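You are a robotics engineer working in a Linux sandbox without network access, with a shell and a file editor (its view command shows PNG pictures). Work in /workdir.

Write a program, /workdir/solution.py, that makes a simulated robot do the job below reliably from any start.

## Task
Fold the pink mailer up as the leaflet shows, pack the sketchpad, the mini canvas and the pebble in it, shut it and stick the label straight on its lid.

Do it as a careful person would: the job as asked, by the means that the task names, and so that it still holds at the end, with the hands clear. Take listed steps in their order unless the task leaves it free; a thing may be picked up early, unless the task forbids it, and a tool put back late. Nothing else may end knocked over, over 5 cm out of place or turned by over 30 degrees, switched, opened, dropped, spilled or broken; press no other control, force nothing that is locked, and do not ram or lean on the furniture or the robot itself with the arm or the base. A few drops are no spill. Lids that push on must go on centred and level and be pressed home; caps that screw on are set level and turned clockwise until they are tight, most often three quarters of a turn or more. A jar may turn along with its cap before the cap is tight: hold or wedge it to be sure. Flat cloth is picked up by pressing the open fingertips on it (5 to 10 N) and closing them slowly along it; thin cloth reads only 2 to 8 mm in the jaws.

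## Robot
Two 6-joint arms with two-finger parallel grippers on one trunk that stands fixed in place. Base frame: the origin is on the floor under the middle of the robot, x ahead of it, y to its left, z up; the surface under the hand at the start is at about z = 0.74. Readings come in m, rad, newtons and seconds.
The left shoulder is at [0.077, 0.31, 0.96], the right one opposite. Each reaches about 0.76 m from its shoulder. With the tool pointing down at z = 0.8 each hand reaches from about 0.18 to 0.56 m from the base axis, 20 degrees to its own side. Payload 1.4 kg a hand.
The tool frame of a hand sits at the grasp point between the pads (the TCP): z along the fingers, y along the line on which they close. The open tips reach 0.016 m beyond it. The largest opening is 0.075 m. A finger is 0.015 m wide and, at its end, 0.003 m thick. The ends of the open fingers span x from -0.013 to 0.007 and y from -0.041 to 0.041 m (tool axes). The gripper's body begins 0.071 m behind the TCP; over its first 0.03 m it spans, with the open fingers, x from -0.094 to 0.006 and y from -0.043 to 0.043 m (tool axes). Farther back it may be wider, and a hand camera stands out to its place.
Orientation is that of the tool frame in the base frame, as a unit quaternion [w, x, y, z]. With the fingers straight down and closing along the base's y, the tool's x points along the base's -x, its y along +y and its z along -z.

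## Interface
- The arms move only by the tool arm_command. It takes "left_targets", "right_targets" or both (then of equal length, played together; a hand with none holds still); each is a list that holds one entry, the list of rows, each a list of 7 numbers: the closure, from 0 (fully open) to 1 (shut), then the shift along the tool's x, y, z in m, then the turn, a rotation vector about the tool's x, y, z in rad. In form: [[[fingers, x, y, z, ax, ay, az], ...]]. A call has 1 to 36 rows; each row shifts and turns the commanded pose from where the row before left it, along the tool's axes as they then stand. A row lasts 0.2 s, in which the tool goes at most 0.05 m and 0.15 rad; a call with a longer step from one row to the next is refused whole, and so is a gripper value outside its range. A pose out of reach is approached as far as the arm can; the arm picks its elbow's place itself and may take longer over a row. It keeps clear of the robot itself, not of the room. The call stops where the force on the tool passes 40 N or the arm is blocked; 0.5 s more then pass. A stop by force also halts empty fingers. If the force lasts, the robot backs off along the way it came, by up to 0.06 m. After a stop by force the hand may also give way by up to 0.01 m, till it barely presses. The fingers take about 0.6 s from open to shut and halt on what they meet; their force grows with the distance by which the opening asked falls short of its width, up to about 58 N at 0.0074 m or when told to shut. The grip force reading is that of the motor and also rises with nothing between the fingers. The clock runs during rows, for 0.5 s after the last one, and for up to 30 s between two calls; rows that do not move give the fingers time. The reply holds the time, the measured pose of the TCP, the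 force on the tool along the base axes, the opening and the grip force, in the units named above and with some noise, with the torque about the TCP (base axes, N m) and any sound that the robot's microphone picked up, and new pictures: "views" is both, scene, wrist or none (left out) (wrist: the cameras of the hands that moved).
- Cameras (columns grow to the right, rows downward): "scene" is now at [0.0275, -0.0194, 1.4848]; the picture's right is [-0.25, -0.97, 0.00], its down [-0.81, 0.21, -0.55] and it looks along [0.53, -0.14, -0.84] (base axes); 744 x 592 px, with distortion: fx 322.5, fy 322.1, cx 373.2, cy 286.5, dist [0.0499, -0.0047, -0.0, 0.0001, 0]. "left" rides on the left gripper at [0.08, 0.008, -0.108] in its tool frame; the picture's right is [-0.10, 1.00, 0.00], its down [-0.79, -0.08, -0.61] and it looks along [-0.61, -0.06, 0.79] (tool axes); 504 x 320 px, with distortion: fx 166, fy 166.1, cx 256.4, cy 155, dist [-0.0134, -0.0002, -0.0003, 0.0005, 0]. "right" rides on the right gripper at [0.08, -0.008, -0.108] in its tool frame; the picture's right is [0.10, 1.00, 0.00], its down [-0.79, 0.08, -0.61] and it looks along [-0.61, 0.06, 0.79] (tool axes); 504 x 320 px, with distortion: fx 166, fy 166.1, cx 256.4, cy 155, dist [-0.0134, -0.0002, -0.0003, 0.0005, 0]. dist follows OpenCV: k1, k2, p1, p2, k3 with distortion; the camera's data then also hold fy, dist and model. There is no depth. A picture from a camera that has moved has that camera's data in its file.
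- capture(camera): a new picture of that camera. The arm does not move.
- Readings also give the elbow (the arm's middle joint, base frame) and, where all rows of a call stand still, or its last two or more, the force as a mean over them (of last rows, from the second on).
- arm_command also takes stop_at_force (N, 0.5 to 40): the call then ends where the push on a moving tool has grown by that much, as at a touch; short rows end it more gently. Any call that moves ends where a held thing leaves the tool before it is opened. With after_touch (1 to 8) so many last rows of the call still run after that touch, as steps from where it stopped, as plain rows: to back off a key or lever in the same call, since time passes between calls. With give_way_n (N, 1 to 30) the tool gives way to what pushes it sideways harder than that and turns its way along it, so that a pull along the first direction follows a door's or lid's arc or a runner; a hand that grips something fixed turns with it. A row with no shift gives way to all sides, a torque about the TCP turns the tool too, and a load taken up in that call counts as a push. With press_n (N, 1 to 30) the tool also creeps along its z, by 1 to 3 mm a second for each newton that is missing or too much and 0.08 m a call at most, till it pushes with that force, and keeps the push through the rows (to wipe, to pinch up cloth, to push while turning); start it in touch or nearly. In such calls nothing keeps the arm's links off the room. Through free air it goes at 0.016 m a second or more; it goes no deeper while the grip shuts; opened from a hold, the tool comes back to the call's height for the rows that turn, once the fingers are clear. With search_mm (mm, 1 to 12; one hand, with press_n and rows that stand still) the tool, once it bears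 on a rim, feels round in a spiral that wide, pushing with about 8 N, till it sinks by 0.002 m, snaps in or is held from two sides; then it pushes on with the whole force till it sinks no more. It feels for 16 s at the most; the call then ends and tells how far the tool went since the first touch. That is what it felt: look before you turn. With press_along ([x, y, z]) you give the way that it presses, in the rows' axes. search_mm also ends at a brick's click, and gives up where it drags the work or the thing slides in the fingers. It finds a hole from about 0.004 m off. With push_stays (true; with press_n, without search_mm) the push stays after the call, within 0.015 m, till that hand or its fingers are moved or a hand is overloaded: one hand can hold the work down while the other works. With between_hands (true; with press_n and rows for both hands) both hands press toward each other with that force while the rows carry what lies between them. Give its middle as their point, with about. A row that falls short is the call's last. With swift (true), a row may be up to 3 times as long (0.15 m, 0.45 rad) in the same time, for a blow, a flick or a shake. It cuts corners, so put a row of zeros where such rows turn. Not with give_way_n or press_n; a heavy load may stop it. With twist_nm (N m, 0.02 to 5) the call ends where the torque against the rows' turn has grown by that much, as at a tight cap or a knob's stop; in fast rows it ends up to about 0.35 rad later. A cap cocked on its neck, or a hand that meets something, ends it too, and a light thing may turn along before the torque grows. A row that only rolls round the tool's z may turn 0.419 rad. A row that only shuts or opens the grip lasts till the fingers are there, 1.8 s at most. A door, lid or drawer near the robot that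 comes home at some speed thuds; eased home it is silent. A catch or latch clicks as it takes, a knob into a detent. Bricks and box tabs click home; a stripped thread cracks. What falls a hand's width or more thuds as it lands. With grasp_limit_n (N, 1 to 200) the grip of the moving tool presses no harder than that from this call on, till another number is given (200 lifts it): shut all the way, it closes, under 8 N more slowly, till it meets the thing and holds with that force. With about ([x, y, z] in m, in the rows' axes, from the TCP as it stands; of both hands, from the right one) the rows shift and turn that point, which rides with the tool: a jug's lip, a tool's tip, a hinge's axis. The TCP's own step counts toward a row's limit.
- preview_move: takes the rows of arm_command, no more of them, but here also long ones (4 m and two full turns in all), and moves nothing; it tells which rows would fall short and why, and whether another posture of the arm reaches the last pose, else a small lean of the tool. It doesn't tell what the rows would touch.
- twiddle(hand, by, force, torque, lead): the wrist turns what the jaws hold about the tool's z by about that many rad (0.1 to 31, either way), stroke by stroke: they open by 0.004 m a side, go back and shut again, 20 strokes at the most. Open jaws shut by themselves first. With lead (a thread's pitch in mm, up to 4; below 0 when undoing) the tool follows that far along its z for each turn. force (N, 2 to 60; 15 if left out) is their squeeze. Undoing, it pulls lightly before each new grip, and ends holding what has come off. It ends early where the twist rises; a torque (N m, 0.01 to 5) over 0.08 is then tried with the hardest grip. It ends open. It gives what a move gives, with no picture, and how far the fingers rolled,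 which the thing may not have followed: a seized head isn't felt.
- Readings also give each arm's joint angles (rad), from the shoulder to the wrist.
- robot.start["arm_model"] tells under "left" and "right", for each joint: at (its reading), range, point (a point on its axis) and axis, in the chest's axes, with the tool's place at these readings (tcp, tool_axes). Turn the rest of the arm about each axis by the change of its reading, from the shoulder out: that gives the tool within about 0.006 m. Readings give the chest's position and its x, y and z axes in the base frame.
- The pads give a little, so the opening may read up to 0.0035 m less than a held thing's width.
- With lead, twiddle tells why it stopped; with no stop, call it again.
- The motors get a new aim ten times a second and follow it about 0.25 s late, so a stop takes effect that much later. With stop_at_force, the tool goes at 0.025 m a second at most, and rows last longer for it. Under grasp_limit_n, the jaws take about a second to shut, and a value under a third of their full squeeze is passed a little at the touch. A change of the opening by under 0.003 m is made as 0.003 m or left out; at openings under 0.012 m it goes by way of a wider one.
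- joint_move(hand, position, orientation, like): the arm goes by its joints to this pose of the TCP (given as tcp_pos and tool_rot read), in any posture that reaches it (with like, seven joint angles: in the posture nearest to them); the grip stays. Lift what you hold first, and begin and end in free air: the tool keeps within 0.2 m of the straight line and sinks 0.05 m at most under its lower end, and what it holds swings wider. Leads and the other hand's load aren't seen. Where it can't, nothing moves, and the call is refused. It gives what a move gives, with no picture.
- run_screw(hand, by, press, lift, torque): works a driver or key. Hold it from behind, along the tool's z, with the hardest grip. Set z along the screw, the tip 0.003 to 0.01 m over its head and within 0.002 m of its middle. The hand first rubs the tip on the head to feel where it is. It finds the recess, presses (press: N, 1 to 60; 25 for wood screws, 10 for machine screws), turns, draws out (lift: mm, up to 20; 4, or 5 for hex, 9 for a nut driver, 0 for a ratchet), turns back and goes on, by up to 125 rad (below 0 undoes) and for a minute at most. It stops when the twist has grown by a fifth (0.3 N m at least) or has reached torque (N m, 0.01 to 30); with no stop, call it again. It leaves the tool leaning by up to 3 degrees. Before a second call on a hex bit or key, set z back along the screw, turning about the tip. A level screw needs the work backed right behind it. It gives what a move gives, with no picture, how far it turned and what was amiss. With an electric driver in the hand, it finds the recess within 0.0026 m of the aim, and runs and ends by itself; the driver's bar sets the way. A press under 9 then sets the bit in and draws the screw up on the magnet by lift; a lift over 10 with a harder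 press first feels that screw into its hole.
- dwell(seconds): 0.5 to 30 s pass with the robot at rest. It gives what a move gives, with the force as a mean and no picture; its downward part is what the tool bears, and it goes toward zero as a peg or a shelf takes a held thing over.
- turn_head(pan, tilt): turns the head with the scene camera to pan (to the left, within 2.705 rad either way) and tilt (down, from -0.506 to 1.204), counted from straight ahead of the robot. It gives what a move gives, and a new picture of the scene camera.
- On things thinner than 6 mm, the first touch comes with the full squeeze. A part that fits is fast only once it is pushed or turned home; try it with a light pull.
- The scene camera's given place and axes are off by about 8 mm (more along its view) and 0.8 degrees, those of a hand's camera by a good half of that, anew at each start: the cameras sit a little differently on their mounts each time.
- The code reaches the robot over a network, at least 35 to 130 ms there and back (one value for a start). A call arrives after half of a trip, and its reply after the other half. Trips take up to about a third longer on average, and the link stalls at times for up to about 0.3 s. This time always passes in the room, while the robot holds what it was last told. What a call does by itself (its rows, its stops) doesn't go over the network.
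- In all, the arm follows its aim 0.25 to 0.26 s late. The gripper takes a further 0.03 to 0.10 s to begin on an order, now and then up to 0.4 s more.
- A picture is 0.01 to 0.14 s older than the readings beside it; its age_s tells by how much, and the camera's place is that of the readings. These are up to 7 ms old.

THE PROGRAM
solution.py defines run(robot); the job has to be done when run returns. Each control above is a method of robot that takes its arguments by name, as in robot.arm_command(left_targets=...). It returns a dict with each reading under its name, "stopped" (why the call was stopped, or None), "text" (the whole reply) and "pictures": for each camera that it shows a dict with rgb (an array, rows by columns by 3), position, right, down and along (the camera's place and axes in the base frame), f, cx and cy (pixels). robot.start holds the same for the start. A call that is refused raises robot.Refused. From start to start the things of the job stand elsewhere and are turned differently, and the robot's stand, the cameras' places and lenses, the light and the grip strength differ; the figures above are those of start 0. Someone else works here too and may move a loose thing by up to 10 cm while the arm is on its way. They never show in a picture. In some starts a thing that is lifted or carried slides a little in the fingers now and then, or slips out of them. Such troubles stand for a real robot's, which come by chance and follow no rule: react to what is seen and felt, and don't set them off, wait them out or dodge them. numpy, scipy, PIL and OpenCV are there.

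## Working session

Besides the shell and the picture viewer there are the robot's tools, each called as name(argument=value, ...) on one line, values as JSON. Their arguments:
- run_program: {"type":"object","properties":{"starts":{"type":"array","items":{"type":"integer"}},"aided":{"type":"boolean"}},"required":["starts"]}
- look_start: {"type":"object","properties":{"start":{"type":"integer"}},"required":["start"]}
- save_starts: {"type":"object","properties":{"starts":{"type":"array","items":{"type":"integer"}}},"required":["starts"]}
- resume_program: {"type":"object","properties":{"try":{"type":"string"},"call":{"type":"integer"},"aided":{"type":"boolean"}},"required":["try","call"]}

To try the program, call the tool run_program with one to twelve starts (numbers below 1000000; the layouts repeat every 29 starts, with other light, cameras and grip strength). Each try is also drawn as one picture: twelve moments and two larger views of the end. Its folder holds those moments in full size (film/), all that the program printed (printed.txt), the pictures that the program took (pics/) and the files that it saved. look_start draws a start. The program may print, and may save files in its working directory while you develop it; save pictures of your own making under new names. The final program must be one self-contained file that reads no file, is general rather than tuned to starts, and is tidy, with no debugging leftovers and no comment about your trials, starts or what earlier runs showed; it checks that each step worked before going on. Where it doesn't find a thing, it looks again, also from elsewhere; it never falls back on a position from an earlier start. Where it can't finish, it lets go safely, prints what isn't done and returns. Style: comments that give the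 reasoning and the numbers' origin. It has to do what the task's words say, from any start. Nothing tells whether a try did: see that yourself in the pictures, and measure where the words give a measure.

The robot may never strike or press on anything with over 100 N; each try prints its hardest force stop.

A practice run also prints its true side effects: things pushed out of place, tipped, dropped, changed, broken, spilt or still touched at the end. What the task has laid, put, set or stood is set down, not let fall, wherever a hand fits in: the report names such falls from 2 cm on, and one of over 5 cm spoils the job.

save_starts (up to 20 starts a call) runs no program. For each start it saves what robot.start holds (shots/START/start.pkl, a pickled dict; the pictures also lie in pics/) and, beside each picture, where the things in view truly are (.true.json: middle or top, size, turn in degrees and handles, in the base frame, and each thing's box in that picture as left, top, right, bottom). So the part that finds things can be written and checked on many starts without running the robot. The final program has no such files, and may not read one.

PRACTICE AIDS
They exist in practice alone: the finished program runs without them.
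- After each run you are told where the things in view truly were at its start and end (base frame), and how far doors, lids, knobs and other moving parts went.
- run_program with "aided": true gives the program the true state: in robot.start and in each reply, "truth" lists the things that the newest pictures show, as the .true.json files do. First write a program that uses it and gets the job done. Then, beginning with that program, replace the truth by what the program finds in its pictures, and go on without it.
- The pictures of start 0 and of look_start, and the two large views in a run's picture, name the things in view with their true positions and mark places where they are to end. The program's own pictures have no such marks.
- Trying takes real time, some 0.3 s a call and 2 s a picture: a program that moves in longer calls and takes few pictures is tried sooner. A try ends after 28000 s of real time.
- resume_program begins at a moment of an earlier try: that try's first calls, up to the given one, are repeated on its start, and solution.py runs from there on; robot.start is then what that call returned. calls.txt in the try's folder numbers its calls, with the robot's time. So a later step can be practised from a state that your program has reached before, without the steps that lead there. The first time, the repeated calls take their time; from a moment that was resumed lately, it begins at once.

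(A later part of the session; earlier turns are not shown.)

```bash
cd /workdir && cat src/shut.py
```

```text
# ------------------------------------------------------------------------------------------------------------ the lid
#
# The lid stands upright on the back wall at an angle of 0, and is shut at 90.

LID_LENGTH = .1151


def on_lid(lid, along, depth=0):
    """Y and Z of the point so far along the lid from its crease and so deep on its inner side."""
    return np.array([.059, .064]) + polar(along, 90 + lid) - polar(depth, lid)


def on_tuck(lid, tuck, r, off=0):
    """The same for the point r along the tuck flap and off its outer face."""
    return on_lid(lid, LID_LENGTH + r * cos(tuck) + off * sin(tuck), r * sin(tuck) - off * cos(tuck))


def glance(G, arm, s, loose):
    """Looks at the box from beside its lid."""
    def from_there(G, lean, Y):
        G.jump(arm, way(G.box.frame, [s * .17, Y, .15], FRONT, (s * lean, 0), gap=.05, wait=1))

    G.do(from_there, [(lean, Y) for Y in (.04, 0) for lean in (45, 30)])
    look(G, arm, .004, loose)


def at_tuck(box, s, slant, camera=-1):
    """Makes waypoints for a grip on the tuck flap's end s."""
    def W(lid, tuck, gap=0, back=0, **pace):
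        flap = box.frame @ pose(rot([math.radians(lid + tuck), 0, 0]), [s * .056, *on_tuck(lid, tuck, .02)])
        return Way(flap @ pose(axes([-s * cos(slant), 0, -sin(slant)], camera * UP)), TIP + back * UP, gap, **pace)
    return W


def grip_tuck(G, arm, s, W, gap):
    glance(G, arm, s, {'lid': 3, 'tuck': 3, ('wing', s): 4})
    lid, tuck = G.box.angle['lid'], G.box.angle['tuck']
    G.jump(arm, W(lid, tuck, gap + .005, .1))
    G.move(arm, W(lid, tuck, gap, .04, wait=1))
    G.move(arm, G.trimmed(arm, W(lid, tuck, gap, speed=.1)))
    G.clasp(arm, 0)
    confirm_grip(G, arm, 'the tuck flap')
    return lid, tuck


def fold_tuck(G, arm, s, slant, last):
    """Grips the tuck flap from its end and rolls it over; it then rests at about 44 degrees."""
    W, rest = at_tuck(G.box, s, slant), 44
    lid, tuck = grip_tuck(G, arm, s, W, .045)
    G.box.expect({'lid': 4, 'tuck': 6}, {'tuck': rest})
    G.move(arm, *[W(lid - 6 * u, tuck + (last - tuck) * u, turn=.55) for u in np.linspace(0, 1, 7)[1:]])
    G.say('tuck', arm)  #dev
    confirm_grip(G, arm, 'the tuck flap', most=.008)
    G.move(arm, W(lid, (rest + last) / 2), W(lid, rest + 12), W(lid, rest + 12, .035), W(lid, rest + 12, .035, .1))
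    G.box.bend({'tuck': rest})
    G.box.expect({})


def raise_lid(G, arm, s, slant, camera):
    """Stands a lid that has sprung open again up by its tuck flap. A push along the lid keeps the box from sliding."""
    W = at_tuck(G.box, s, slant, camera)
    lid, tuck = grip_tuck(G, arm, s, W, .024)
    G.box.expect({'lid': 6, 'tuck': 6}, {'lid': 12}, {'lid': 25})
    G.move(arm, *[W(a, tuck, push=G.box.frame[:3, :3] @ [0, *-polar(3, 90 + a)], speed=.08) for a in np.linspace(lid, 2, 6)[1:]])
    G.say('raised', arm)  #dev
    G.move(arm, W(10, tuck), W(10, tuck, .024), W(10, tuck, .024, .06))
    check(G, arm, .01)


def fold_wing(G, arm, s, lean, twist):
    """Sweeps a wing in with one finger and pinches it against the lid with the other one behind that.

    A wing has to rest at 88 to 95 degrees: with less it lands on the side wall, with more it is in the tuck flap's way.
    Only a bend to about 168 degrees leaves that much, and the jaws' gap sets this bend whatever the arm's error.
    """
    # A finger only passes under the tuck flap if its upper edge, straight or sloping, rises at no more than 50 degrees.
    box, name, camera = G.box, ('wing', s), s if lean > 60 else -s

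    def V(X, depth, gap, along=.064, lid=0, push=(0, 0, 0), **pace):
        # X and depth are those of the front finger's pad.
        w = way(box.frame @ pose(spin(s * twist), [s * X, *on_lid(box.angle['lid'] + lid, along, depth)]), (0, 0, 0), (camera, 0, 0),
                (s * lean, 0), FRONT, gap, **pace)
        w.push = box.frame[:3, :3] @ np.asarray(push, float)
        return w

    def W(wing, off=.005, r=.04, force=0, up=0, **pace):
        return V(.082 + r * cos(wing) + off * sin(wing), r * sin(wing) - off * cos(wing), .062, np.interp(wing, (40, 100), (.054, .064)) + up,
                 push=force * np.array([-s * sin(wing), -cos(wing), 0]), **pace)

    G.jump(arm, W(box.angle[name], .015, .085, up=.045, wait=1))
    look(G, arm, loose={'lid': 3, name: 5})
    start = box.angle[name]
    # An unbroken crease takes up to 5.5 N and pushes the lid along before it gives. A wing that is nearly there is pinched harder.
    fresh, tight = start < 15, np.interp(start, (70, 86), (.014, .011))
    sweep = [W(a, force=np.interp(a, (0, 24, 50, 100), (2, 5.5, 4, 3.5) if fresh else (1, 2, 3, 3.5)),
               lid=fresh * np.interp(a, (0, 24, 50, 90), (2, 12, 7, 0)), speed=.07) for a in np.linspace(start, 108, 2 + round((108 - start) / 14))]
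    box.expect({'lid': 4, name: 7}, {name: 90}, {name: 62}, {name: 30})
    G.move(arm, W(start, .022, .07, up=.02), W(start, .022, speed=.1), *sweep, V(.066, .042, .046, push=(-3 * s, 0, 0), wait=1),
           V(.048, .037, .038, push=(-6 * s, 0, 0), speed=.06, wait=1), V(.042, tight - .0015, tight, speed=.05, wait=2))
    G.say('pinched', arm)  #dev
    G.move(arm, V(.05, .036, .046, speed=.08), V(.062, .064, OPEN, speed=.1), V(.1, .064, OPEN, .08), V(.14, .064, OPEN, .11, wait=1))
    check(G, arm)


def at_lid(G, arm, X, lean):
    """Makes waypoints with one fingertip at p and the other at q (Y and Z), and a push down and towards the back."""
    def W(p, q, share=.5, down=0, back=0, speed=.07, **pace):
        return pair(G.box.frame, [X, *p], [X, *q], (arm.s, 0, 0), (arm.s * lean, 0), share, push=(0, back, -down), speed=speed, **pace)
    return W


def wedge(W, lid, tuck, r, *push, **pace):
    """The fingertips on the lid and on the tuck flap; r tells how far each is from the crease between the two."""
    return W(on_lid(lid, LID_LENGTH - r[0], -.002), on_tuck(lid, tuck, r[1], .002), .5, *push, turn=.45, **pace)


def over_tuck(W, lid, tuck, r, force=0, up=0, **pace):
    """One fingertip on the tuck flap, and the other one level with it behind the lid."""
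    q = on_tuck(lid, tuck, r[1], .002) + [0, up]
    return W(q + [min(OPEN, r[1] + .024), 0], q, .8, force, force / 4, **pace)


def enter_wedge(G, arm, W, r, give):
    """Presses the tuck flap down with one fingertip and brings the other one behind the lid.

    On the way the lid leans forward by `give` degrees. The fingertip follows that, or it would slide towards the crease.
    """
    box, force = G.box, .085 / r[1]
    G.jump(arm, over_tuck(W, box.angle['lid'], box.angle['tuck'], r, up=.055, speed=.2, wait=1))
    look(G, arm, .006, {'lid': 4, 'tuck': 6, ('wing', -1): 2, ('wing', 1): 2})
    lid, rest = box.angle['lid'], min(box.angle['tuck'], 70)
    G.move(arm, over_tuck(W, lid, rest, r, up=.02),
           *[over_tuck(W, lid + more * give, tuck, r, share * force)
             for more, tuck, share in ((0, rest, 0), (.8, rest + 14, .35), (1, 90, .7), (.8, 104, .9))],
           wedge(W, lid + .7 * give, 110, r, force, force / 4, wait=1))
    box.bend({'lid': lid + give, 'tuck': 105})


def depth_of_wedge(G, arm, usual):
    """How far from the crease the fingertips are on the V, by their gap and by the V's angle in a picture."""
    box = G.box
    if G.rehearsing or FAKE:
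        return usual, usual
    sight(G, arm, .005, {'lid': 6, 'tuck': 8}, [{}, {'tuck': 90}, {'tuck': 125}, {'tuck': 70, 'lid': box.angle['lid'] + 10}])
    if box.angle['tuck'] < 85:
        raise Trouble('the tuck flap has slipped from the jaws')
    return np.full(2, np.clip((arm.opening - CARD) / 2 / cos(box.angle['tuck'] / 2), .02, .044))


def break_lid(G, arm, X, lean):
    """Breaks the lid's crease, which gives with a jerk at 23 degrees. Pressed down by a narrow V, the box doesn't slide."""
    W, r = at_lid(G, arm, X, lean), (.019, .028)
    G.box.expect({'lid': 6, 'tuck': 8}, {'lid': 15, 'tuck': 56}, {'lid': 0, 'tuck': 56}, {'lid': 28, 'tuck': 56})
    enter_wedge(G, arm, W, r, 6)
    G.say('entry', arm)  #dev
    G.move(arm, wedge(W, 14, 112, r, 5, 0), wedge(W, 22, 112, r, 5, -.8), wedge(W, 28, 112, r, 3, 0))
    G.say('broken', arm)  #dev
    G.move(arm, wedge(W, 16, 108, r, 1.5, .5), over_tuck(W, 16, 85, r), over_tuck(W, 16, 55, r), over_tuck(W, 16, 55, r, up=.055, wait=1))
    check(G, arm, .006)


def shut_lid(G, arm, X, lean):
    """One fingertip behind the lid and one on the tuck flap squeeze the two into a V and swing that down.

    With the lid at 60 degrees, the flap's end passes inside the front wall if it is bent by 106 degrees or more. It then
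    springs against that wall and so keeps the lid shut, unless it has been bent much farther. The V creeps out of the jaws
    and pushes the box along, so pictures keep its angle right.
    """
    box, W, bend = G.box, at_lid(G, arm, X, lean), 118

    def on_top(lid, slope=8, gap=.06, force=0, off=0, speed=.05, **pace):
        p = on_lid(lid, LID_LENGTH - r[0], -.002 - off)
        return W(p, p - polar(gap, slope), 0, force, speed=speed, **pace)

    box.expect({'lid': 5, 'tuck': 8}, dict.fromkeys(('lid', 'tuck', ('wing', -1), ('wing', 1)), 90),
               *[{'lid': lid, 'tuck': tuck} for lid in (49, 25, 10) for tuck in (45, 68)])
    enter_wedge(G, arm, W, (.044, .044), 15)
    for usual, lid in (.038, 40), (.033, 53):
        r = depth_of_wedge(G, arm, usual)
        lid = max(lid, box.angle['lid'])
        G.move(arm, wedge(W, box.angle['lid'] - 1, bend, r, 2, .5), wedge(W, lid, bend, r, 1.8, .4))
        box.bend({'lid': lid + 2, 'tuck': 112})
    r = depth_of_wedge(G, arm, .03)
    if box.angle['tuck'] < 100:
        raise Trouble('the tuck flap would land outside')
    G.move(arm, wedge(W, 55, bend, r, 1.8, .4), wedge(W, 64, bend, r, 1.5, .3), wedge(W, 69, 110, r, 1.5))
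    G.say('in', arm)  #dev
    G.move(arm, on_top(74, 25, .05, 1.5), on_top(79, 12, force=2), on_top(90, force=4, speed=.04), on_top(90, force=14, wait=2),
           on_top(90, off=.003), on_top(90, off=.03), on_top(90, off=.12, speed=.2, wait=1))
    check(G, arm, .008)


def tuck_in(G):
    G.do(fold_tuck, [(G.left, -1, slant, last) for last in (115, 108) for slant in (0, 10)])


def lid_up(G):
    G.do(raise_lid, [(arm, arm.s, slant, camera) for slant in (0, 15, 30, 45) for camera in (-1, 1) for arm in G.arms])


def wing_in(G, s):
    G.do(fold_wing, [(G.arms[s > 0], s, 40, twist) for twist in (12, 16, 8, 20, 4)] + [(G.arms[s > 0], s, 82, twist) for twist in (12, 6)])


def shut_box(G):
    postures = [(arm, arm.s * X, lean) for arm in G.arms[::-1] for X in (0, .025) for lean in (25, 33, 15)]
    if G.box.angle['lid'] < 4:
        G.do(break_lid, postures)
    G.do(shut_lid, postures)
```

```bash
cd /workdir && cat src/main.py src/dev.py && cat tr.sh lg.sh
```

```text
# ----------------------------------------------------------------------------------------------------------- the job

def next_step(G):
    """The first thing that the state of the job still calls for: (what it is, how often it may be tried, the step).

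    The places wished for are those at which both arms reach that step best.
    """
    box = G.box
    if -1 not in box.locked:
        if rolled(box.angle, -1):
            return 'locking the left side', 5, lambda G: arrange(G, (.4, -.12, -110), roll_left)
        if flat_jobs(box):
            return 'creasing the blank', 16, crease_blank
        if not hooked(box, -1):
            return 'raising the left flap', 4, lambda G: arrange(G, (.42, -.15, -85), hook_left)
        if not creased(box, -1):
            return 'creasing the left flap', 4, lambda G: arrange(G, (.42, -.15, -90), lambda G: crease_side(G, -1, G.arms))
        if box.angle['front'] < 28:
            return 'raising the front wall', 5, lambda G: arrange(G, (.425, -.14, -80), raise_front)
        return 'locking the left side', 5, lock_left
    if 1 not in box.locked:
        return 'locking the right side', 6, lambda G: with_holder(G, -1, (.42, -.15, -90), lock_right, (-25, -32))
    for name in GOODS:
        if name in G.desk.things:
            return 'packing the ' + name, 8, lambda G: pack_goods(G, name)
    if box.angle['lid'] < 80:
        if box.angle['lid'] > 36:
            return 'raising the lid again', 4, lid_up
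        if box.angle['tuck'] < 30:
            return 'folding the tuck flap', 4, lambda G: with_holder(G, 1, (.44, -.18, -80), tuck_in)
        for s, wish in ((-1, (.375, -.08, -90)), (1, (.385, -.1, -103))):
            if box.angle['wing', s] < 85:
                return 'folding the wings', 8, lambda G: with_holder(G, -s, wish, lambda G: wing_in(G, s))
        return 'shutting the lid', 4, shut_for_label
    if 'label' in G.desk.things:
        return 'laying the label', 4, lambda G: label_box(G, label_grips(G))
    if not G.labelled:
        return 'pressing the label on', 3, press_label
    return None


def let_go(G):
    """Takes both hands off whatever they hold or touch: the one at work first, and again if the other one was in its way."""
    for arm in 2 * sorted(G.arms, key=lambda arm: arm.let_go is not None):
        try:
            if arm.load and holds_goods(G, arm):
                arm.rebase(0)
                G.move(arm, way_to(pose(p=.05 * UP) @ arm.tcp, 0))
                arm.put_back()
            elif arm.let_go:
                G.release(arm)
            elif apply(arm.tcp, TIP)[2] < TABLE + .14:
                arm.rebase(arm.grip)
                withdraw(G, arm, min(OPEN, arm.opening + .02), .05)
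        except Trouble as trouble:
            print('  letting go:', trouble)
        arm.load = 0
    G.desk.heed()


def regroup(G):
    """After trouble: lets go, and finds out anew where the mailer is and how it has been left."""
    let_go(G)
    box = G.box
    if not box.locked and box.angle['front'] > 12:
        # Walls that neither a hand nor a rolled side holds have fallen back, and the blank may have rocked onto its lid.
        front = min(box.angle['front'], 46)
        fallen = [{'front': front, 'back': back, 'base': base} for back, base in ((42, 0), (42, 42), (20, 20), (0, 0))]
        box.expect({**dict.fromkeys(NAMES[5:], 5), **box.loose, 'front': 8, 'back': 8, 'base': 5},
                   *[{**guess, **walls} for guess in box.guesses
                     for walls in ([{'front': 84, 'back': 84}] if rolled({**box.angle, **guess}, -1) else fallen)])
    box.bend(box.guesses[0])
    find_mailer(G, 40)
    # Some shapes look alike from the head, so a hand's camera has the last word.
    box.expect(box.loose, {}, *box.guesses)
    x, y, _ = box.place
    G.do(overview, [(G.right, x - dx, y - dy, lean) for dy in (.12, .2) for dx in (.05, .1) for lean in (-20, 0)])
    check(G, G.right)


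def run(robot):
    G, tries, lost = Rig(robot), collections.Counter(), survey
    G, tries, lost = begin(G, tries, lost)  #dev
    while True:
        what, allowed, step = ('looking round', 12, lost) if lost else next_step(G) or (None, 0, None)
        G.mark(what, tries, lost)  #dev
        if step is None:
            for arm in G.arms:
                G.park(arm)
            return print('done')
        tries[what] += 1
        if tries[what] > allowed:
            let_go(G)
            return print('not done: stuck at', what)
        try:
            step(G)
            lost = None
        except Trouble as trouble:
            print(f'{what}: {trouble}')
            lost = lost or regroup
import pickle, time, builtins, os
_LOG=open('log.txt','w'); _T0=time.time(); INFO={}; FAKE=False; STATE=None; STOP_AT=None; SAY=True; LOST_MAX=99
def print(*a):
    _LOG.write(' '.join(str(x) for x in a)+'\n'); _LOG.flush()
def f3(v, k=1000): return '[' + ' '.join('%.0f' % (k * x) for x in v) + ']'
TRUE={'front wall':'front','back wall':'back','lid':'lid','tuck flap':'tuck'}
for _w,_s in(('left',-1),('right',1)):
    for _a,_b in {'front ear':'front ear','back ear':'back ear','outer wall':'outer','wall top':'top','inner wall':'inner','lid wing':'wing'}.items(): TRUE[_w+' '+_a]=(_b,_s)
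def short(n): return n if isinstance(n,str) else 'LR'[n[1]>0]+''.join(w[0] for w in n[0].split())
class Rec:
    def __init__(S,robot):
        S._r=robot; S.start=robot.start; S.Refused=robot.Refused; S._f=open('rec.pkl','wb'); S.tr={}; S.n=0; S.t=0; S.fresh=set(); S._log('start',{},robot.start)
    def _log(S,n,k,r):
        d={a:b for a,b in r.items() if a!='pictures'}; S.t=r.get('t',S.t)
        d['pictures']={c:{a:b for a,b in p.items() if a!='rgb'} for c,p in r.get('pictures',{}).items()}
        for t in r.get('truth') or []: S.tr[t['name']]=t
        if d['pictures']: S.fresh={TRUE[t['name'][12:]] for t in r.get('truth') or [] if t['name'][12:] in TRUE}
        if not FAKE: pickle.dump((S.n,n,k,d),S._f); S._f.flush()
    def __getattr__(S,n):
        f=getattr(S._r,n)
        def g(**k):
            r=f(**k); S.n+=1; S._log(n,k,r); return r
        return g
def true_angles(G): return {TRUE[k[12:]]:t['now'] for k,t in G.robot.tr.items() if k[12:] in TRUE and 'now' in t}
def true_place(G):
    m=G.robot.tr.get('pink mailer'); return None if m is None else np.array([*m['centre'][:2],m['yaw']])
def trace(G,a,reply):
    M=G.box.frame; R=M[:3,:3].T; tip=apply(a.tcp,a.aim.at)
    snd=[l for l in reply['text'].split('\n') if not l.startswith(('t:','left','right','chest','head'))]
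    print(' .%d'%G.robot.n,a.side[0],f3(apply(inv(M),tip)),'e',f3(R@a.lag),f3(R@rotvec(a.tcp[:3,:3]@a.aim.tip[:3,:3].T),57.3),'F',f3(R@reply[a.side+'_force'],1),'g%.1f/%.0f'%(a.opening*1000,reply[a.side+'_finger_force']),' '.join(snd)[:130])
def _arg(a):
    if isinstance(a,Arm): return a.side[0].upper()
    if callable(a): return a.__name__
    if isinstance(a,(np.ndarray,tuple)): return '('+' '.join(map(_arg,a))+')'
    return a if isinstance(a,str) else '%.3g'%a
def trace_choice(G,step,best):
    if G.rehearsing: return
    e=G.ease_of(step,*best); print('>',step.__name__,*map(_arg,best),*(['ease %.2f'%(e-G.slack),G.why] if e<1 else []),'SLACK'*(G.slack>0))
def trace_route(G,arm,route,most):
    if most<-.004: print('ROUTE',arm.side,G.robot.n,'%.0f mm'%(most*1000),len(set(route)))
def trace_look(G,arm,view,fit,loose,good,d9):
    ta=true_angles(G); m=true_place(G); b=G.box; fresh=G.robot.fresh
    d=f3(b.place*[1,1,.001]) if m is None else 'dm[%.0f %.0f %.0f]'%((b.place[0]-m[0])*1000,(b.place[1]-m[1])*1000,wrap(b.place[2]-m[2]))
    print('look%d'%G.robot.n,'s' if arm is None else arm.side[0],'' if good else 'BAD','%d/%d'%(fit.hits,fit.misses),d,'d'+f3(d9[6:]*[1,1,.001]),'h'+f3(d9[:3])+'%.1f'%np.degrees(length(d9[3:6])),
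          ' '.join('%s=%.0f'%(short(n),b.angle[n])+('(%.0f)'%ta[n] if n in fresh else '') for n in NAMES if n in loose or (n in fresh and abs(ta[n]-b.angle[n])>7)))
    im=cv2.resize(view.rgb[...,::-1].astype(np.uint8),None,fx=1.5,fy=1.5,interpolation=cv2.INTER_CUBIC)
    for p,h,ms in zip(*INFO.get((fit.hits,fit.misses),([],[],[]))): cv2.circle(im,tuple(np.round(((p+.5)*1.5-.5)*16).astype(int).tolist()),16,(0,255,255) if h else (0,0,255) if ms else (255,0,0),-1,cv2.LINE_AA,4)
    INFO.clear(); cv2.imwrite('look%03d.jpg'%G.robot.n,im)
def trace_find(view,name,top,share):
    t=_G[0].robot.tr.get(name) if _G else None
    print('find',_G[0].robot.n if _G else '',name,'%.2f'%share,f3(top[:3,3]),'%.0f'%heading_of(top),'' if t is None else 'err'+f3(top[:2,3]-t['centre'][:2])+'%.0f'%wrap(heading_of(top)-t['yaw'],90))
def trace_chart(G,rgb,grid):
    im=np.ascontiguousarray(rgb[...,::-1].astype(np.uint8)); px=lambda P:np.round((np.asarray(P)[:,:2]-grid[0,0])/.005).astype(np.int32)
    cv2.polylines(im,[px(G.desk.outline)],True,(255,255,255),1)
    for n,c in G.desk.clouds.items():
        for p in px(c): cv2.circle(im,tuple(p.tolist()),0,{'leaflet':(255,0,0),'board':(0,255,255),'clutter':(0,0,255)}.get(n,(255,0,255)),-1)
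    cv2.imwrite('chart.png',np.rot90(im[:,50:250])[:,::-1])
def _say(G,txt,*arms):
    if G.rehearsing or FAKE or not SAY or not G.robot.tr: return
    o={}
    for a in arms:
        G.robot.capture(camera=a.side); ta=true_angles(G); o.update({short(n):round(ta[n]) for n in G.robot.fresh if abs(ta[n]-G.box.angle[n])>4})
    m=G.robot.tr['pink mailer']; print(txt,' '.join('%s=%s'%kv for kv in sorted(o.items())),'dm'+f3((true_place(G)-G.box.place)*[1,1,.001]),'tilt %d'%m['tilt'] if m['tilt']>1 else '')
Rig.say=_say
_G=[]; _MK=open('marks.pkl','wb')
class Stop(Exception): pass
def _mark(G,name,tries=None,lost=None):
    if G.rehearsing: return
    arms=[{k:(vars(v) if k=='aim' else None if k in('let_go','put_back') else v) for k,v in vars(a).items()} for a in G.arms]
    extra={k:v for k,v in vars(G).items() if k not in('robot','left','right','arms','box','desk')}
    pickle.dump(dict(name=name,n=G.robot.n,arms=arms,box=vars(G.box),desk=vars(G.desk),extra=extra,tr=G.robot.tr,tries=dict(tries or {}),lost=lost and lost.__name__),_MK); _MK.flush()
    print('== %s | call %d t %.0f real %.0f'%(name,G.robot.n,G.robot.t,time.time()-_T0),f3(G.box.place*[1,1,.001]))
    if STOP_AT and name and STOP_AT in name: raise Stop
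    if lost and tries['looking round']>=LOST_MAX: raise Stop
Rig.mark=_mark
_Rig_init=Rig.__init__
def _init(G,robot):
    global FAKE
    FAKE=type(robot).__name__=='Fake'
    if STATE:
        pic=dict(rgb=np.zeros((9,9,3)),along=[0,0,1],right=[1,0,0],position=[0,0,0],f=1,cx=1,cy=1)
        robot.start['pictures']=dict(left=pic,right=pic)
        for d in STATE['arms']:
            robot.start.setdefault(d['side']+'_opening',d['opening']); robot.start.setdefault(d['side']+'_joint angles',np.insert(d['q'],2,0))
    _Rig_init(G,Rec(robot)); _G.append(G)
Rig.__init__=_init
def begin(G,tries,lost):
    if STATE:
        for a,d in zip(G.arms,STATE['arms']):
            vars(a).update(d); a.aim=Way(None,TIP,0); vars(a.aim).update(d['aim'])
            if FAKE: G.robot._r.T[a.side]=a.told
            if a.hold: a.let_go=side_release(G,a,*a.hold)
        vars(G.box).update(STATE['box']); vars(G.desk).update(STATE['desk']); vars(G).update(STATE['extra']); G.robot.tr=dict(STATE['tr'],**({} if FAKE else G.robot.tr))
        G.robot.n=STATE['n']; lost=STATE['lost'] and globals()[STATE['lost']]
    return G,tries,lost
def fake_survey(G):
    if G.desk.outline is not None: return
    t=G.robot.tr; G.box.place=true_place(G); view=View(G.robot.start['pictures']['scene'])
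    for n,k in KINDS.items(): G.desk.note(n,pose(spin(t[n]['yaw']),[*t[n]['centre'][:2],TABLE+(LABEL_HEIGHT if n=='label' else BOARD+k.height)]))
    G.desk.board=G.desk.things['label']@pose(p=[0,-.069,0]); chart_table(G,view)
    x0=G.desk.outline[:,0].min(); G.desk.outline=np.float32([[x0,-.9],[x0,G.desk.outline[:,1].max()],[1,G.desk.outline[:,1].max()],[1,-.9]])
    G.desk.put('board',apply(G.desk.board,block(.16,.36,-.076,-.075,step=.015)))
    G.desk.put('leaflet',[(x0+.47,y,TABLE+z) for y in np.arange(-.4,.1,.015) for z in np.arange(0,.3,.04)])
    G.desk.put('clutter',[(x,-.68,TABLE+z) for x in np.arange(.3,.8,.015) for z in (0,.05)])
_run=run
def run(robot):
    import traceback
    try: _run(robot)
    except Stop: pass
    except Exception: print('CRASH',traceback.format_exc()[-900:])
def trace_packed(G,arm,name):
    if G.rehearsing or FAKE or not G.robot.tr: return
    G.robot.capture(camera=arm.side); t=G.robot.tr; M=on_table(*true_place(G))
    print('packed',name,f3(apply(inv(M),t[name]['centre'])),'%.0f'%wrap(t[name]['yaw']-heading_of(M),90),'tilt %d'%t[name].get('tilt',0))
def trace_label(G,flat,seen):
    t=G.robot.tr.get('label'); s=inv(G.box.frame)@seen
    print('label flat',f3(flat[:3,3]),'%.1f'%wrap(heading_of(flat),180),'seen',f3(s[:3,3]),'%.1f'%wrap(heading_of(s),180),'tilt %.0f'%np.degrees(np.arccos(s[2,2])),
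          *(['true',f3(apply(inv(on_table(*true_place(G))),t['centre'])),'%.1f'%wrap(t['yaw']-true_place(G)[2],180),t.get('tilt')] if t else []))
#!/bin/bash
# tr.sh RUN: the troubles of each start of a run
for r in $(ls -d /workdir/runs/$1_start* | sort -V); do echo "--- ${r##*_}: $(awk '/^ \./{n=substr($1,2)+0} /^(look|find|>|==| \.|flat|stroke|bend|one|two|shut [A-Za-z=0-9 ]*dm|packed|label flat|ROUTE)/{ if($0~/BAD/) printf "BAD@%d; ",n; if($0~/^ROUTE/) printf "R%s@%d; ",$4,n; if($0~/SLACK/) printf "S(%s)@%d; ",$2,n; next} / dm\[/{next} {printf "%d %s; ",n,substr($0,1,'${W:-90}')}' $r/log.txt)"; done
#!/bin/bash
# lg.sh [N]: the newest run's log without the per-move lines; lg.sh A B: per-move lines of calls A..B
cd /workdir; r=${R:-$(ls -d runs/*|tail -1)}
if [ $# = 2 ]; then awk -v a=$1 -v b=$2 '/^ \./{n=substr($1,2)+0} n>=a&&n<=b' $r/log.txt | cut -c1-${W:-130}
else grep -v '^ \.' $r/log.txt | cut -c1-${W:-150} | tail -n ${1:-200}; fi
```

```bash
cd /workdir && cat src/motion.py
```

```text
# --------------------------------------------------------------------------------------------------------- waypoints

class Trouble(Exception):
    """A step can't be done, or hasn't gone as it should."""


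OPEN = .075
HARD = 200                                   # the grasp limit that lifts the limit
TIP = np.array([.001, 0, .016])              # between the fingers' ends, in the tool's frame
FRONT = (0, -1, 0)


def downward(force):
    return 0, 0, -force


class Way:
    """A waypoint: the pose of the hand's point `at`, the opening asked of the jaws and the force wanted there."""

    def __init__(self, tip, at, grip, push=(0, 0, 0), speed=.2, turn=.65, wait=0):
        self.tip, self.at, self.grip, self.push = tip, np.asarray(at, float), grip, np.asarray(push, float)
        self.speed, self.turn, self.wait = speed, turn, wait

    @property
    def tcp(self):
        return self.tip @ pose(p=-self.at)


def way_to(tcp, grip, **pace):
    return Way(tcp @ pose(p=TIP), TIP, grip, **pace)


def way(frame, tip, camera, lean=(0, 0), finger=None, gap=OPEN, grip=None, push=(0, 0, 0), back=0, **pace):
    """The waypoint for fingers that point down at tip, with everything given in the frame's axes.

    The camera is on the side that `camera` names and the hand leans by so many degrees towards X and Y. tip is the end
    of the finger on the side that `finger` names, or else the middle between the two, `back` up from their ends. The
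    jaws are `gap` apart, though they may be told to go to `grip`.
    """
    R = rot([0, math.radians(lean[0]), 0]) @ rot([-math.radians(lean[1]), 0, 0]) @ axes(-UP, camera)
    side = 0 if finger is None else np.sign(R[:, 1] @ finger)
    return Way(frame @ pose(R, tip), TIP + [0, side * gap / 2, -back], gap if grip is None else grip,
               frame[:3, :3] @ np.asarray(push, float), **pace)


def pair(frame, a, b, camera, lean, share=0, grip=None, push=(0, 0, 0), **pace):
    """The waypoint with one fingertip at a and the other at b; the push acts at that share of the way from a to b."""
    a, b = np.asarray(a, float), np.asarray(b, float)
    gap, line = length(b - a), unit(b - a)
    z = cross(line, camera)
    R = axes(-np.sign(z[2]) * z, cross(z, line))
    R = R @ rot([0, -math.radians(np.dot(lean, unit(R[:2, 0]))), 0])
    return Way(frame @ pose(R, a + share * (b - a)), TIP + [0, (share - .5) * gap * np.sign(R[:, 1] @ line), 0],
               gap if grip is None else grip, frame[:3, :3] @ np.asarray(push, float), **pace)


# ----------------------------------------------------------------------------------------------------------- one arm

# The joints are springs with friction: their stiffness (N m / rad) and how far (rad) each trails a slow command. A force
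# is made by commanding as far beyond the touch as the springs need for it, which the noisy force reading can't upset.
STIFFNESS = np.array([80., 80., 80., 10., 10., 10.])
DEAD_BAND = np.array([.004, .011, .009, .005, .007, .006])

# The joints' readings are off by some degrees, most at the wrist. Pictures show that the hand's place is nevertheless read
# truly, to 1 mm, where it points down at this spot (for the left arm), so the error is reckoned from there.
HOME = np.array([.345, .3, .8])

# Balls that stand for the arm: three on the forearm, one on a motor that juts from the wrist, two on the wrist, and these
# in the tool's frame for the gripper, its camera and its fingers. Against the trunk's shelf they have radii of their own.
HAND_BALLS = np.array([[-.044, 0, -.125], [-.044, 0, -.085], [.08, 0, -.108], [-.022, 0, -.04], [-.003, 0, 0]])
RADII = np.array([.06, .05, .04, .034, .063, .047, .047, .05, .025, .03, .006])
APART = RADII + [0, 0, 0, 0, -.006, .008, .012, .012, 0, 0, 0]      # the controller keeps the hands' bodies farther apart
SHELF, SHELF_RADII = np.array([[-1, -.461, 0], [.201, .461, .86]]), np.array([.063, .047, .047, .009, -.002, .018, -.01])
# The corners of the gripper's body and of the camera, which reach the table first when the hand leans.
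CORNERS = np.array(list(itertools.product((-.094, .006), (-.043, .043), (-.071, -.101)))
                   + list(itertools.product((.06, .1), (-.025, .025), (-.09, -.125))))


def hand_gap(tcp, opening, points):
    """How far the nearest of the points is from the fingers, the gripper's body and the camera, or a little less.

    A finger is straight on the camera's side, slopes at 45 degrees on the other, and thickens outwards.
    """
    P = (points - tcp[:3, 3]) @ tcp[:3, :3]
    P = P[(P * P).sum(axis=1) < .25 ** 2]
    x, y, up = P[:, 0], abs(P[:, 1]), TIP[2] - P[:, 2]
    beyond = y - opening / 2
    finger = np.max([x - .0065, (-.004 - up - x) / 1.41, -up, up - .087, -beyond,
                     beyond - np.interp(up, (0, .02, .045), (.003, .006, .015))], axis=0)
    body = np.max([x - .006, -.094 - x, y - .045, .087 - up, up - .19], axis=0)
    camera = np.max([-x, x - .1, y - .025, .106 - up, up - .141], axis=0)
    return np.min([finger, body, camera], initial=.1)


def ball_gap(centres, radii, points):
    return (np.sqrt(cdist(centres, points, 'sqeuclidean').min(axis=1, initial=1)) - radii).min()


def row_between(start, goal, grip):
    step = inv(start) @ goal
    return [float(np.clip(1 - grip / OPEN, 0, 1)), *step[:3, 3].tolist(), *rotvec(step[:3, :3]).tolist()]


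class Arm:
    """One arm. Poses are where the hand really is, as far as pictures have shown; only `told` is in the motors' terms."""

    def __init__(self, side, start):
        self.side, self.s = side, 1 if side == 'right' else -1
        self.offsets, self.shift, self.rest = np.zeros(6), np.zeros(3), np.eye(4)
        self.home = joints(self.s, pose(axes(-UP, (-1, 0, 0)), HOME * [1, -self.s, 1]))
        self.read(start)
        self.rebase(self.opening)
        self.mount, self.mount_errors = inv(self.told) @ View(start['pictures'][side]).pose, []
        self.hold, self.let_go = None, None  # how it holds the mailer, and how to let go of it
        self.load, self.put_back = 0, None   # the radius of what it carries, and how to be rid of that

    def read(self, reply):
        self.q = np.delete(reply[self.side + '_joint angles'], 2)
        self.opening = reply[self.side + '_opening']

    def pose_at(self, q):
        return pose(p=self.shift) @ linkage(self.s, q + self.offsets).tool @ self.rest

    def solve(self, tcp):
        return joints(self.s, pose(p=-self.shift) @ tcp @ inv(self.rest)) - self.offsets

    def sensitivity(self):
        """How the hand shifts and turns with each joint's offset."""
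        here, home = (jacobian(links, links.tool[:3, 3]) for links in (linkage(self.s, q + self.offsets) for q in (self.q, self.home)))
        return np.vstack([here[:3] - home[:3], here[3:]])

    @property
    def tcp(self):
        return self.pose_at(self.q)

    @property
    def lag(self):
        """From the last waypoint to where its point of the hand has come to rest."""
        return apply(self.tcp, self.aim.at) - self.aim.tip[:3, 3]

    def rebase(self, grip):
        """Goes on from where the hand stands, as the controller does after a stop, give or take some millimetres."""
        self.told, self.grip, self.exact = linkage(self.s, self.q).tool, grip, False
        self.aim, self.q_aim, self.lead = way_to(self.tcp, grip), self.q, np.zeros(6)

    def correct(self, change):
        """Takes in what a picture has told: six offsets of the joints, then a shift and a turn of the hand."""
        self.offsets, self.rest = self.offsets + change[:6], self.rest @ nudge(change[6:])
        self.shift = (linkage(self.s, self.home).tool - linkage(self.s, self.home + self.offsets).tool)[:3, 3]
        self.aim.tip = self.pose_at(self.q_aim) @ pose(p=self.aim.at)

    def balls(self, q):
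        tool, (_, _, elbow, wrist, centre, _), hinges = linkage(self.s, q)
        return np.vstack([elbow, (2 * elbow + wrist) / 3, (elbow + 2 * wrist) / 3, centre - .058 * self.s * hinges[4], wrist, centre,
                          apply(tool, HAND_BALLS)])

    def give(self, q, at, push):
        """How far the joints yield when the hand's point `at` pushes with that force, and which share of it they can make.

        The controller may take the arm for blocked once its command is some 0.11 m or 0.32 rad ahead.
        """
        if not push.any():
            return 0, 1
        links = linkage(self.s, q + self.offsets)
        J = jacobian(links, apply(links.tool, at))
        change = push @ J[:3] / STIFFNESS
        share = 1 / max(1, length(J[:3] @ change) / .097, length(J[3:] @ change) / .275)
        return share * change, share

    def plan(self, ways):
        """Cuts the waypoints up into rows. Returns these, as (opening, pose to tell), and the state after them."""
        rows, q, told, A, grip = [], self.q_aim, self.told, self.aim, self.aim.grip
        lead = np.clip(self.lead + 2 * (q - self.q), -DEAD_BAND, DEAD_BAND)
        for B in ways:
            count = max(min(steps(T, B.tip, .2 * B.speed, .2 * B.turn) for T in (A.tip, A.tcp @ pose(p=B.at))),
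                        math.ceil(abs(B.grip - A.grip) / .03), math.ceil(length(B.push - A.push) / 8))
            # The touch may come late, and at over 0.045 m/s it would be a knock. So a push sets in slowly.
            touch = B.push.any() and not A.push.any()
            if touch:
                count = max(count, math.ceil(1 + length(B.push) / 4 + (B.tip - A.tip)[:3, 3] @ unit(B.push) / .009))
            for u in np.arange(1, count + 1) / count:
                at, before = A.at + u * (B.at - A.at), q
                q = self.solve(between(A.tip, B.tip, u) @ pose(p=-at))
                lead = np.clip(lead + 3 * (q - before), -DEAD_BAND, DEAD_BAND)
                beyond = q + lead + self.give(q, at, A.push + u ** (1 + .7 * touch) * (B.push - A.push))[0]
                goal = linkage(self.s, np.clip(beyond, RANGES[:, 0] + .01, RANGES[:, 1] - .01)).tool
                # The jaws don't make changes of under 3 mm truly, so small ones are saved up.
                wanted = A.grip + u * (B.grip - A.grip)
                if u == 1 or min(abs(wanted - grip), abs(wanted - B.grip)) >= .004:
                    grip = wanted
                parts = steps(told, goal, .048, .145)
                rows += [(grip, between(told, goal, (k + 1) / parts)) for k in range(parts)]
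                told = goal
            rows += rows[-1:] * B.wait
            A = B
        return rows, (A, q, lead)

    def row(self, grip, goal):
        row = row_between(self.told, goal, grip)
        self.grip, self.told = grip, goal
        return row

    def resume(self, rows):
        """The rest of a move that was stopped, led in from where the hand has been left."""
        (grip, goal), self.told, self.exact = rows[0], linkage(self.s, self.q).tool, False
        count = steps(self.told, goal, .03, .12)
        return [(grip, between(self.told, goal, (k + 1) / count)) for k in range(count)] + rows[1:]


# ----------------------------------------------------------------------------------------------------------- the rig

class Rig:
    """The robot and what is known of its surroundings. It carries moves out or, while rehearsing, only weighs them."""

    def __init__(self, robot):
        self.robot, self.heard, self.labelled, self.failed = robot, '', False, collections.defaultdict(list)
        self.arms = self.left, self.right = Arm('left', robot.start), Arm('right', robot.start)
        self.box, self.desk = Mailer((.45, -.15, -90)), Desk()      # somewhere ahead, till it has been found
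        self.doubt, self.head_error = np.diag(DOUBT ** 2), np.eye(4)
        self.rehearsing, self.ease, self.floor, self.slack, self.why = False, 1, 0, 0, ''

    def other(self, arm):
        return self.left if arm is self.right else self.right

    def call(self, control, **arguments):
        try:
            reply = getattr(self.robot, control)(**arguments)
        except self.robot.Refused as refusal:
            for arm in self.arms:
                arm.rebase(arm.grip)
            raise Trouble(f'refused: {refusal}') from None
        self.heard += ''.join(re.findall(r'heard:.*', reply['text']))
        for arm in self.arms:
            if arm.side + '_opening' in reply:
                arm.read(reply)
        return reply

    # Rehearsing

    def need(self, room, least, plenty, why):
        """Notes how much room a rehearsed move has for something: an ease of 0 at the least, of 1 where it has plenty."""
        ease = (room - least) / (plenty - least) + self.slack
        if self.rehearsing and ease < self.ease:
            self.ease, self.why = ease, why
            if ease <= self.floor:
                raise Trouble('no room: ' + why)

    def ease_of(self, step, *arguments, floor=0):
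        """Goes through a step without moving. Returns its least ease, or 0 as soon as that is no more than floor."""
        saved = [(part, dict(vars(part))) for part in (self, self.box, self.desk, *self.arms)]
        self.rehearsing, self.ease, self.floor = True, 1, floor
        try:
            step(self, *arguments)
            return self.ease
        except Trouble:
            return 0
        finally:
            why = self.why
            for part, state in saved:
                vars(part).update(state)
            self.why = why

    def choose(self, step, options, costs=None):
        """The arguments for which the step has most ease; a cost of 1 halves that. Without costs, earlier ones are cheaper."""
        options = list(options)
        weights = .5 ** (np.linspace(0, 1, len(options)) if costs is None else np.asarray(costs))
        if self.failed[step.__name__]:
            weights = weights * [.4 ** self.failed[step.__name__].count(str(option)) for option in options]
        least, most = (self.floor, self.ease) if self.rehearsing else (0, 1)
        best, merit = None, 0
        for k in np.argsort(-weights, kind='stable'):
            if merit >= most * weights[k]:
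                break
            ease = self.ease_of(step, *options[k], floor=max(least, merit / weights[k]))
            if ease > 0:
                best, merit = options[k], min(ease, most) * weights[k]
        if best is None and not (self.rehearsing or self.slack):
            # Rather than give up, it uses up the safety margins.
            self.slack = .35
            try:
                return self.choose(step, options, costs)
            finally:
                self.slack = 0
        if best is None:
            raise Trouble(f'no room to {step.__name__.replace("_", " ")}: {self.why}')
        trace_choice(self, step, best)  #dev
        return best

    def do(self, step, options, costs=None):
        """Carries a step out in the best of its ways. A way that fails, or comes to nothing, costs more the next time."""
        best, result = self.choose(step, options, costs), False
        try:
            result = step(self, *best)
        finally:
            if result is False and not self.rehearsing:
                self.failed[step.__name__].append(str(best))

    def trunk_gap(self, balls):
        outside = np.maximum(0, np.maximum(SHELF[0] - balls[4:], balls[4:] - SHELF[1]))
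        return (np.linalg.norm(outside, axis=1) - SHELF_RADII).min()

    def arms_gap(self, arm, balls):
        # The controller keeps the commanded poses apart too, and that of a hand that pushes lies well beyond it.
        other = self.other(arm)
        postures = [other.q_aim] + [other.q_aim + other.give(other.q_aim, other.aim.at, other.aim.push)[0]] * bool(other.aim.push.any())
        return min((cdist(balls, other.balls(q)) - APART[:, None] - APART).min() for q in postures)

    def weigh(self, arm, w):
        """Rehearses one waypoint. The hand's way round the card is part of each step; the forearm's is checked here."""
        tcp = w.tcp
        q = arm.solve(tcp)
        change, share = arm.give(q, w.at, w.push)
        beyond = q + change
        self.need(share, .48, .66, 'the push is too weak')
        # A nearly straight elbow and a wrist near its singular poses follow their commands badly.
        stretch = (UPPER_ARM + FOREARM) * (1 - math.cos(max(0, min(q[2], beyond[2]) - STRAIGHT_ELBOW) / 2))
        self.need(stretch if stretch > .0015 else -1, .003, .025, 'out of reach')
        self.need(min((np.minimum(q, beyond) - RANGES[:, 0]).min(), (RANGES[:, 1] - np.maximum(q, beyond)).min()), .04, .16, 'a joint ends')
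        self.need(min(q[4], math.pi - q[4]), .25, .4, 'the wrist is singular')
        balls = arm.balls(beyond)
        self.need(self.trunk_gap(balls), .008, .025, 'the trunk')
        self.need(self.arms_gap(arm, balls), .003, .022, 'the other arm')
        self.need(apply(tcp, CORNERS)[:, 2].min() - TABLE, .005, .013, 'the table')
        things, balls = self.desk.points, arm.balls(q + arm.offsets) + arm.shift
        gap = max(w.grip, 2 * abs(w.at[1]))
        self.need(min(hand_gap(tcp, gap, things), ball_gap(balls[:6], RADII[:6], things)), -.002, .018, 'other things')
        self.need(ball_gap(balls[1:5], RADII[1:5] - .015, self.box.points()), .003, .018, 'the mailer')
        arm.q_aim, arm.aim = q, w

    # Moving

    def crowded(self, arm, rows):
        """Whether the controller would halt these rows before the other arm; the balls tell that only to 2 cm."""
        if length(self.other(arm).told[:3, 3] - rows[-1][1][:3, 3]) > .4:
            return False
        goals = [arm.told] + [goal for _, goal in rows[::-math.ceil(len(rows) / 36)][::-1]]
        targets = [row_between(a, b, arm.grip) for a, b in zip(goals, goals[1:])]
        return 'other arm' in self.call('preview_move', **{arm.side + '_targets': [targets]})['text']

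    def dodged(self, arm, w):
        """The waypoint with the hand leaning 3 degrees away from the other arm, if it is near that."""
        balls, others = arm.balls(arm.solve(w.tcp)), self.other(arm).balls(self.other(arm).q_aim)
        gaps = cdist(balls, others) - APART[:, None] - APART
        i, j = np.unravel_index(gaps.argmin(), gaps.shape)
        turn = rot(.05 * (gaps[i, j] < .06) * unit(cross(balls[i] - w.tip[:3, 3], balls[i] - others[j])))
        return Way(pose(turn @ w.tip[:3, :3], w.tip[:3, 3]), w.at, w.grip, w.push, w.speed, w.turn, w.wait)

    def move(self, arm, *ways, squeeze=None):
        """Takes a hand through waypoints, in straight lines. squeeze is the grasp limit from now on."""
        if self.rehearsing:
            for w in ways:
                self.weigh(arm, w)
            return
        rows, state = arm.plan(ways)
        for _ in range(4):
            if not self.crowded(arm, rows):
                break
            print('DODGE', self.robot.n)  #dev
            ways = [self.dodged(arm, w) for w in ways]
            rows, state = arm.plan(ways)
        queues, upsets = {arm: rows}, 0
        while queues:
            count = min(36, max(map(len, queues.values())))
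            arguments = {'grasp_limit_n': squeeze} if squeeze and len(queues) == 1 else {}
            for a, rows in queues.items():
                arguments[a.side + '_targets'] = [[a.row(*row) for row in (rows + rows[-1:] * count)[:count]]]
            reply = self.call('arm_command', **arguments)
            upset = re.search(rf'row (\d+)(.*left the tool| .{self.other(arm).side} hand.: the force)', reply['stopped'] or '')
            if upset and not arm.load and upsets < 4:
                # Card that slides from between the pads ends a call as a lost grip does, and so does a jolt to the hand that
                # holds the box. Both hands then stop pushing.
                queues = {a: a.resume(queues.get(a, [])[int(upset[1]):] or [(a.grip, a.told)]) for a in self.arms}
                upsets += 1
            elif reply['stopped'] or 'out of reach' in reply['text']:
                for a in self.arms if reply['stopped'] else queues:
                    a.rebase(a.grip)
                trace(self, arm, reply)  #dev
                raise Trouble(reply['stopped'] or 'out of reach')
            else:
                queues = {a: rows[count:] for a, rows in queues.items() if rows[count:]}
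        arm.aim, arm.q_aim, arm.lead = state
        trace(self, arm, reply)  #dev

    def trimmed(self, arm, w):
        """The waypoint, moved against the error with which the hand has reached its last one."""
        if not self.rehearsing:
            w.tip[:3, 3] -= arm.lag
        return w

    def clasp(self, arm, opening, squeeze=HARD):
        """Moves the jaws alone; such a row lasts till they are there."""
        if not self.rehearsing:
            reply = self.call('arm_command', grasp_limit_n=squeeze, **{arm.side + '_targets': [[arm.row(opening, arm.told)]]})
            trace(self, arm, reply)  #dev
        arm.aim = Way(arm.aim.tip, arm.aim.at, opening, arm.aim.push)

    def free_room(self, arm, q, opening, points):
        """The least gap between the arm and anything at all, for moves through the air."""
        tcp, balls = arm.pose_at(q), arm.balls(q)
        tip = apply(tcp, TIP)
        return min(hand_gap(tcp, opening, points), ball_gap(balls[:6], RADII[:6] - .01, points),
                   ball_gap([tip], arm.load, points) if arm.load else 1, self.trunk_gap(balls), self.arms_gap(arm, balls),
                   apply(tcp, CORNERS)[:, 2].min() - TABLE, tip[2] - opening / 2 * abs(tcp[2, 1]) - TABLE)

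    def route(self, arm, goal, opening):
        """Joint angles that lead to the goal through the air: straight, or by way of higher poses at either end."""
        points = np.vstack([self.desk.points, self.box.points()])
        ends = [(arm.pose_at(q), self.free_room(arm, q, opening, points)) for q in (arm.q_aim, goal)]

        def sound(q):
            return (q > RANGES[:, 0] + .03).all() and (q < RANGES[:, 1] - .03).all() and .2 < q[4] < 2.95

        def above(q, tcp):
            shifts = [h * way_out for h in (.04, .09, .16) for way_out in (UP, -tcp[:3, 2])]
            return [tuple(p) for p in [q] + [arm.solve(pose(p=d) @ tcp) for d in shifts] if p is q or sound(p)]

        def line(a, b, step=.035):
            # Each joint counts with its lever to the farthest part of the hand.
            return np.linspace(a, b, 2 + int(abs(np.subtract(b, a)) @ [.5, .5, .4, .25, .2, .1] / step))

        @functools.lru_cache(maxsize=None)
        def spare(a, b):
            # 3 cm are wanted, since the arm cuts corners, but near the ends no more than these have themselves.
            least = 1
            for q in line(a, b):
                p = arm.pose_at(q)[:3, 3]
                wanted = min(.03, *(gap + .3 * length(p - tcp[:3, 3]) for tcp, gap in ends)) - .004
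                least = min(least, self.free_room(arm, q, opening, points) - wanted)
            return least

        # Between the two ends, the hand may also pass a pose that is drawn in and up.
        highs = [(), *((((arm.q_aim[0] + goal[0]) / 2, lift, 1.4, 1.2, 1.57, (arm.q_aim[5] + goal[5]) / 2),) for lift in (.3, 0))]
        routes = [(tuple(arm.q_aim), a, *high, b, tuple(goal))
                  for a in above(arm.q_aim, ends[0][0]) for b in above(goal, ends[1][0]) for high in highs]
        routes.sort(key=lambda route: sum(len(line(a, b)) for a, b in zip(route, route[1:]) if a != b))
        best, most = None, -np.inf
        for route in routes:
            least = 0
            for leg in sorted(zip(route, route[1:]), key=lambda leg: len(line(*leg))):
                least = min(least, spare(*leg)) if least > most else least
            if least > most:
                best, most = route, least
            if most >= 0:
                break
        trace_route(self, arm, best, most)  #dev
        return [line(a, b, .06)[1:] for a, b in zip(best, best[1:]) if a != b]

    def travel(self, arm, w):
        if self.rehearsing:
            return self.weigh(arm, w)
        opening = arm.opening if arm.load else w.grip
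        legs = self.route(arm, arm.solve(w.tcp), max(arm.opening, opening))
        ways = [way_to(arm.pose_at(q), arm.aim.grip if leg is legs[0] and len(legs) > 1 else w.grip, speed=.22, turn=.7)
                for leg in legs for q in leg]
        self.move(arm, *ways[:-1], Way(w.tip, w.at, w.grip, speed=.1, turn=.4), squeeze=None if arm.load else HARD)
        if not arm.exact:
            # Rows only add to the commanded pose. A joint move sets it outright, which settles what a stop left open.
            x, y, z, scalar = Rotation.from_matrix(arm.told[:3, :3]).as_quat()
            self.call('joint_move', hand=arm.side, position=arm.told[:3, 3].tolist(), orientation=[scalar, x, y, z],
                      like=np.insert(arm.q_aim, 2, 0).tolist())
            arm.exact = True

    def park(self, arm):
        """Takes an arm aside, clear of the work and of the head camera's view."""
        w = way(np.eye(4), [.23, -arm.s * .49, .97], (-1, 0, 0), gap=OPEN, grip=arm.aim.grip)
        if length(arm.aim.tip[:3, 3] - w.tip[:3, 3]) > .03:
            if self.rehearsing:
                arm.q_aim, arm.aim = arm.solve(w.tcp), w
            else:
                self.travel(arm, w)

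    def jump(self, arm, w):
        """Brings a hand to a waypoint through the air, after the other one has made way, unless that one is at work."""
        other = self.other(arm)
        self.release(arm)
        if not (other.let_go or other.load):
            self.park(other)
        self.travel(arm, w)

    def release(self, *arms):
        for arm in arms:
            let_go, arm.let_go, arm.hold = arm.let_go, None, None
            if let_go:
                let_go()
```

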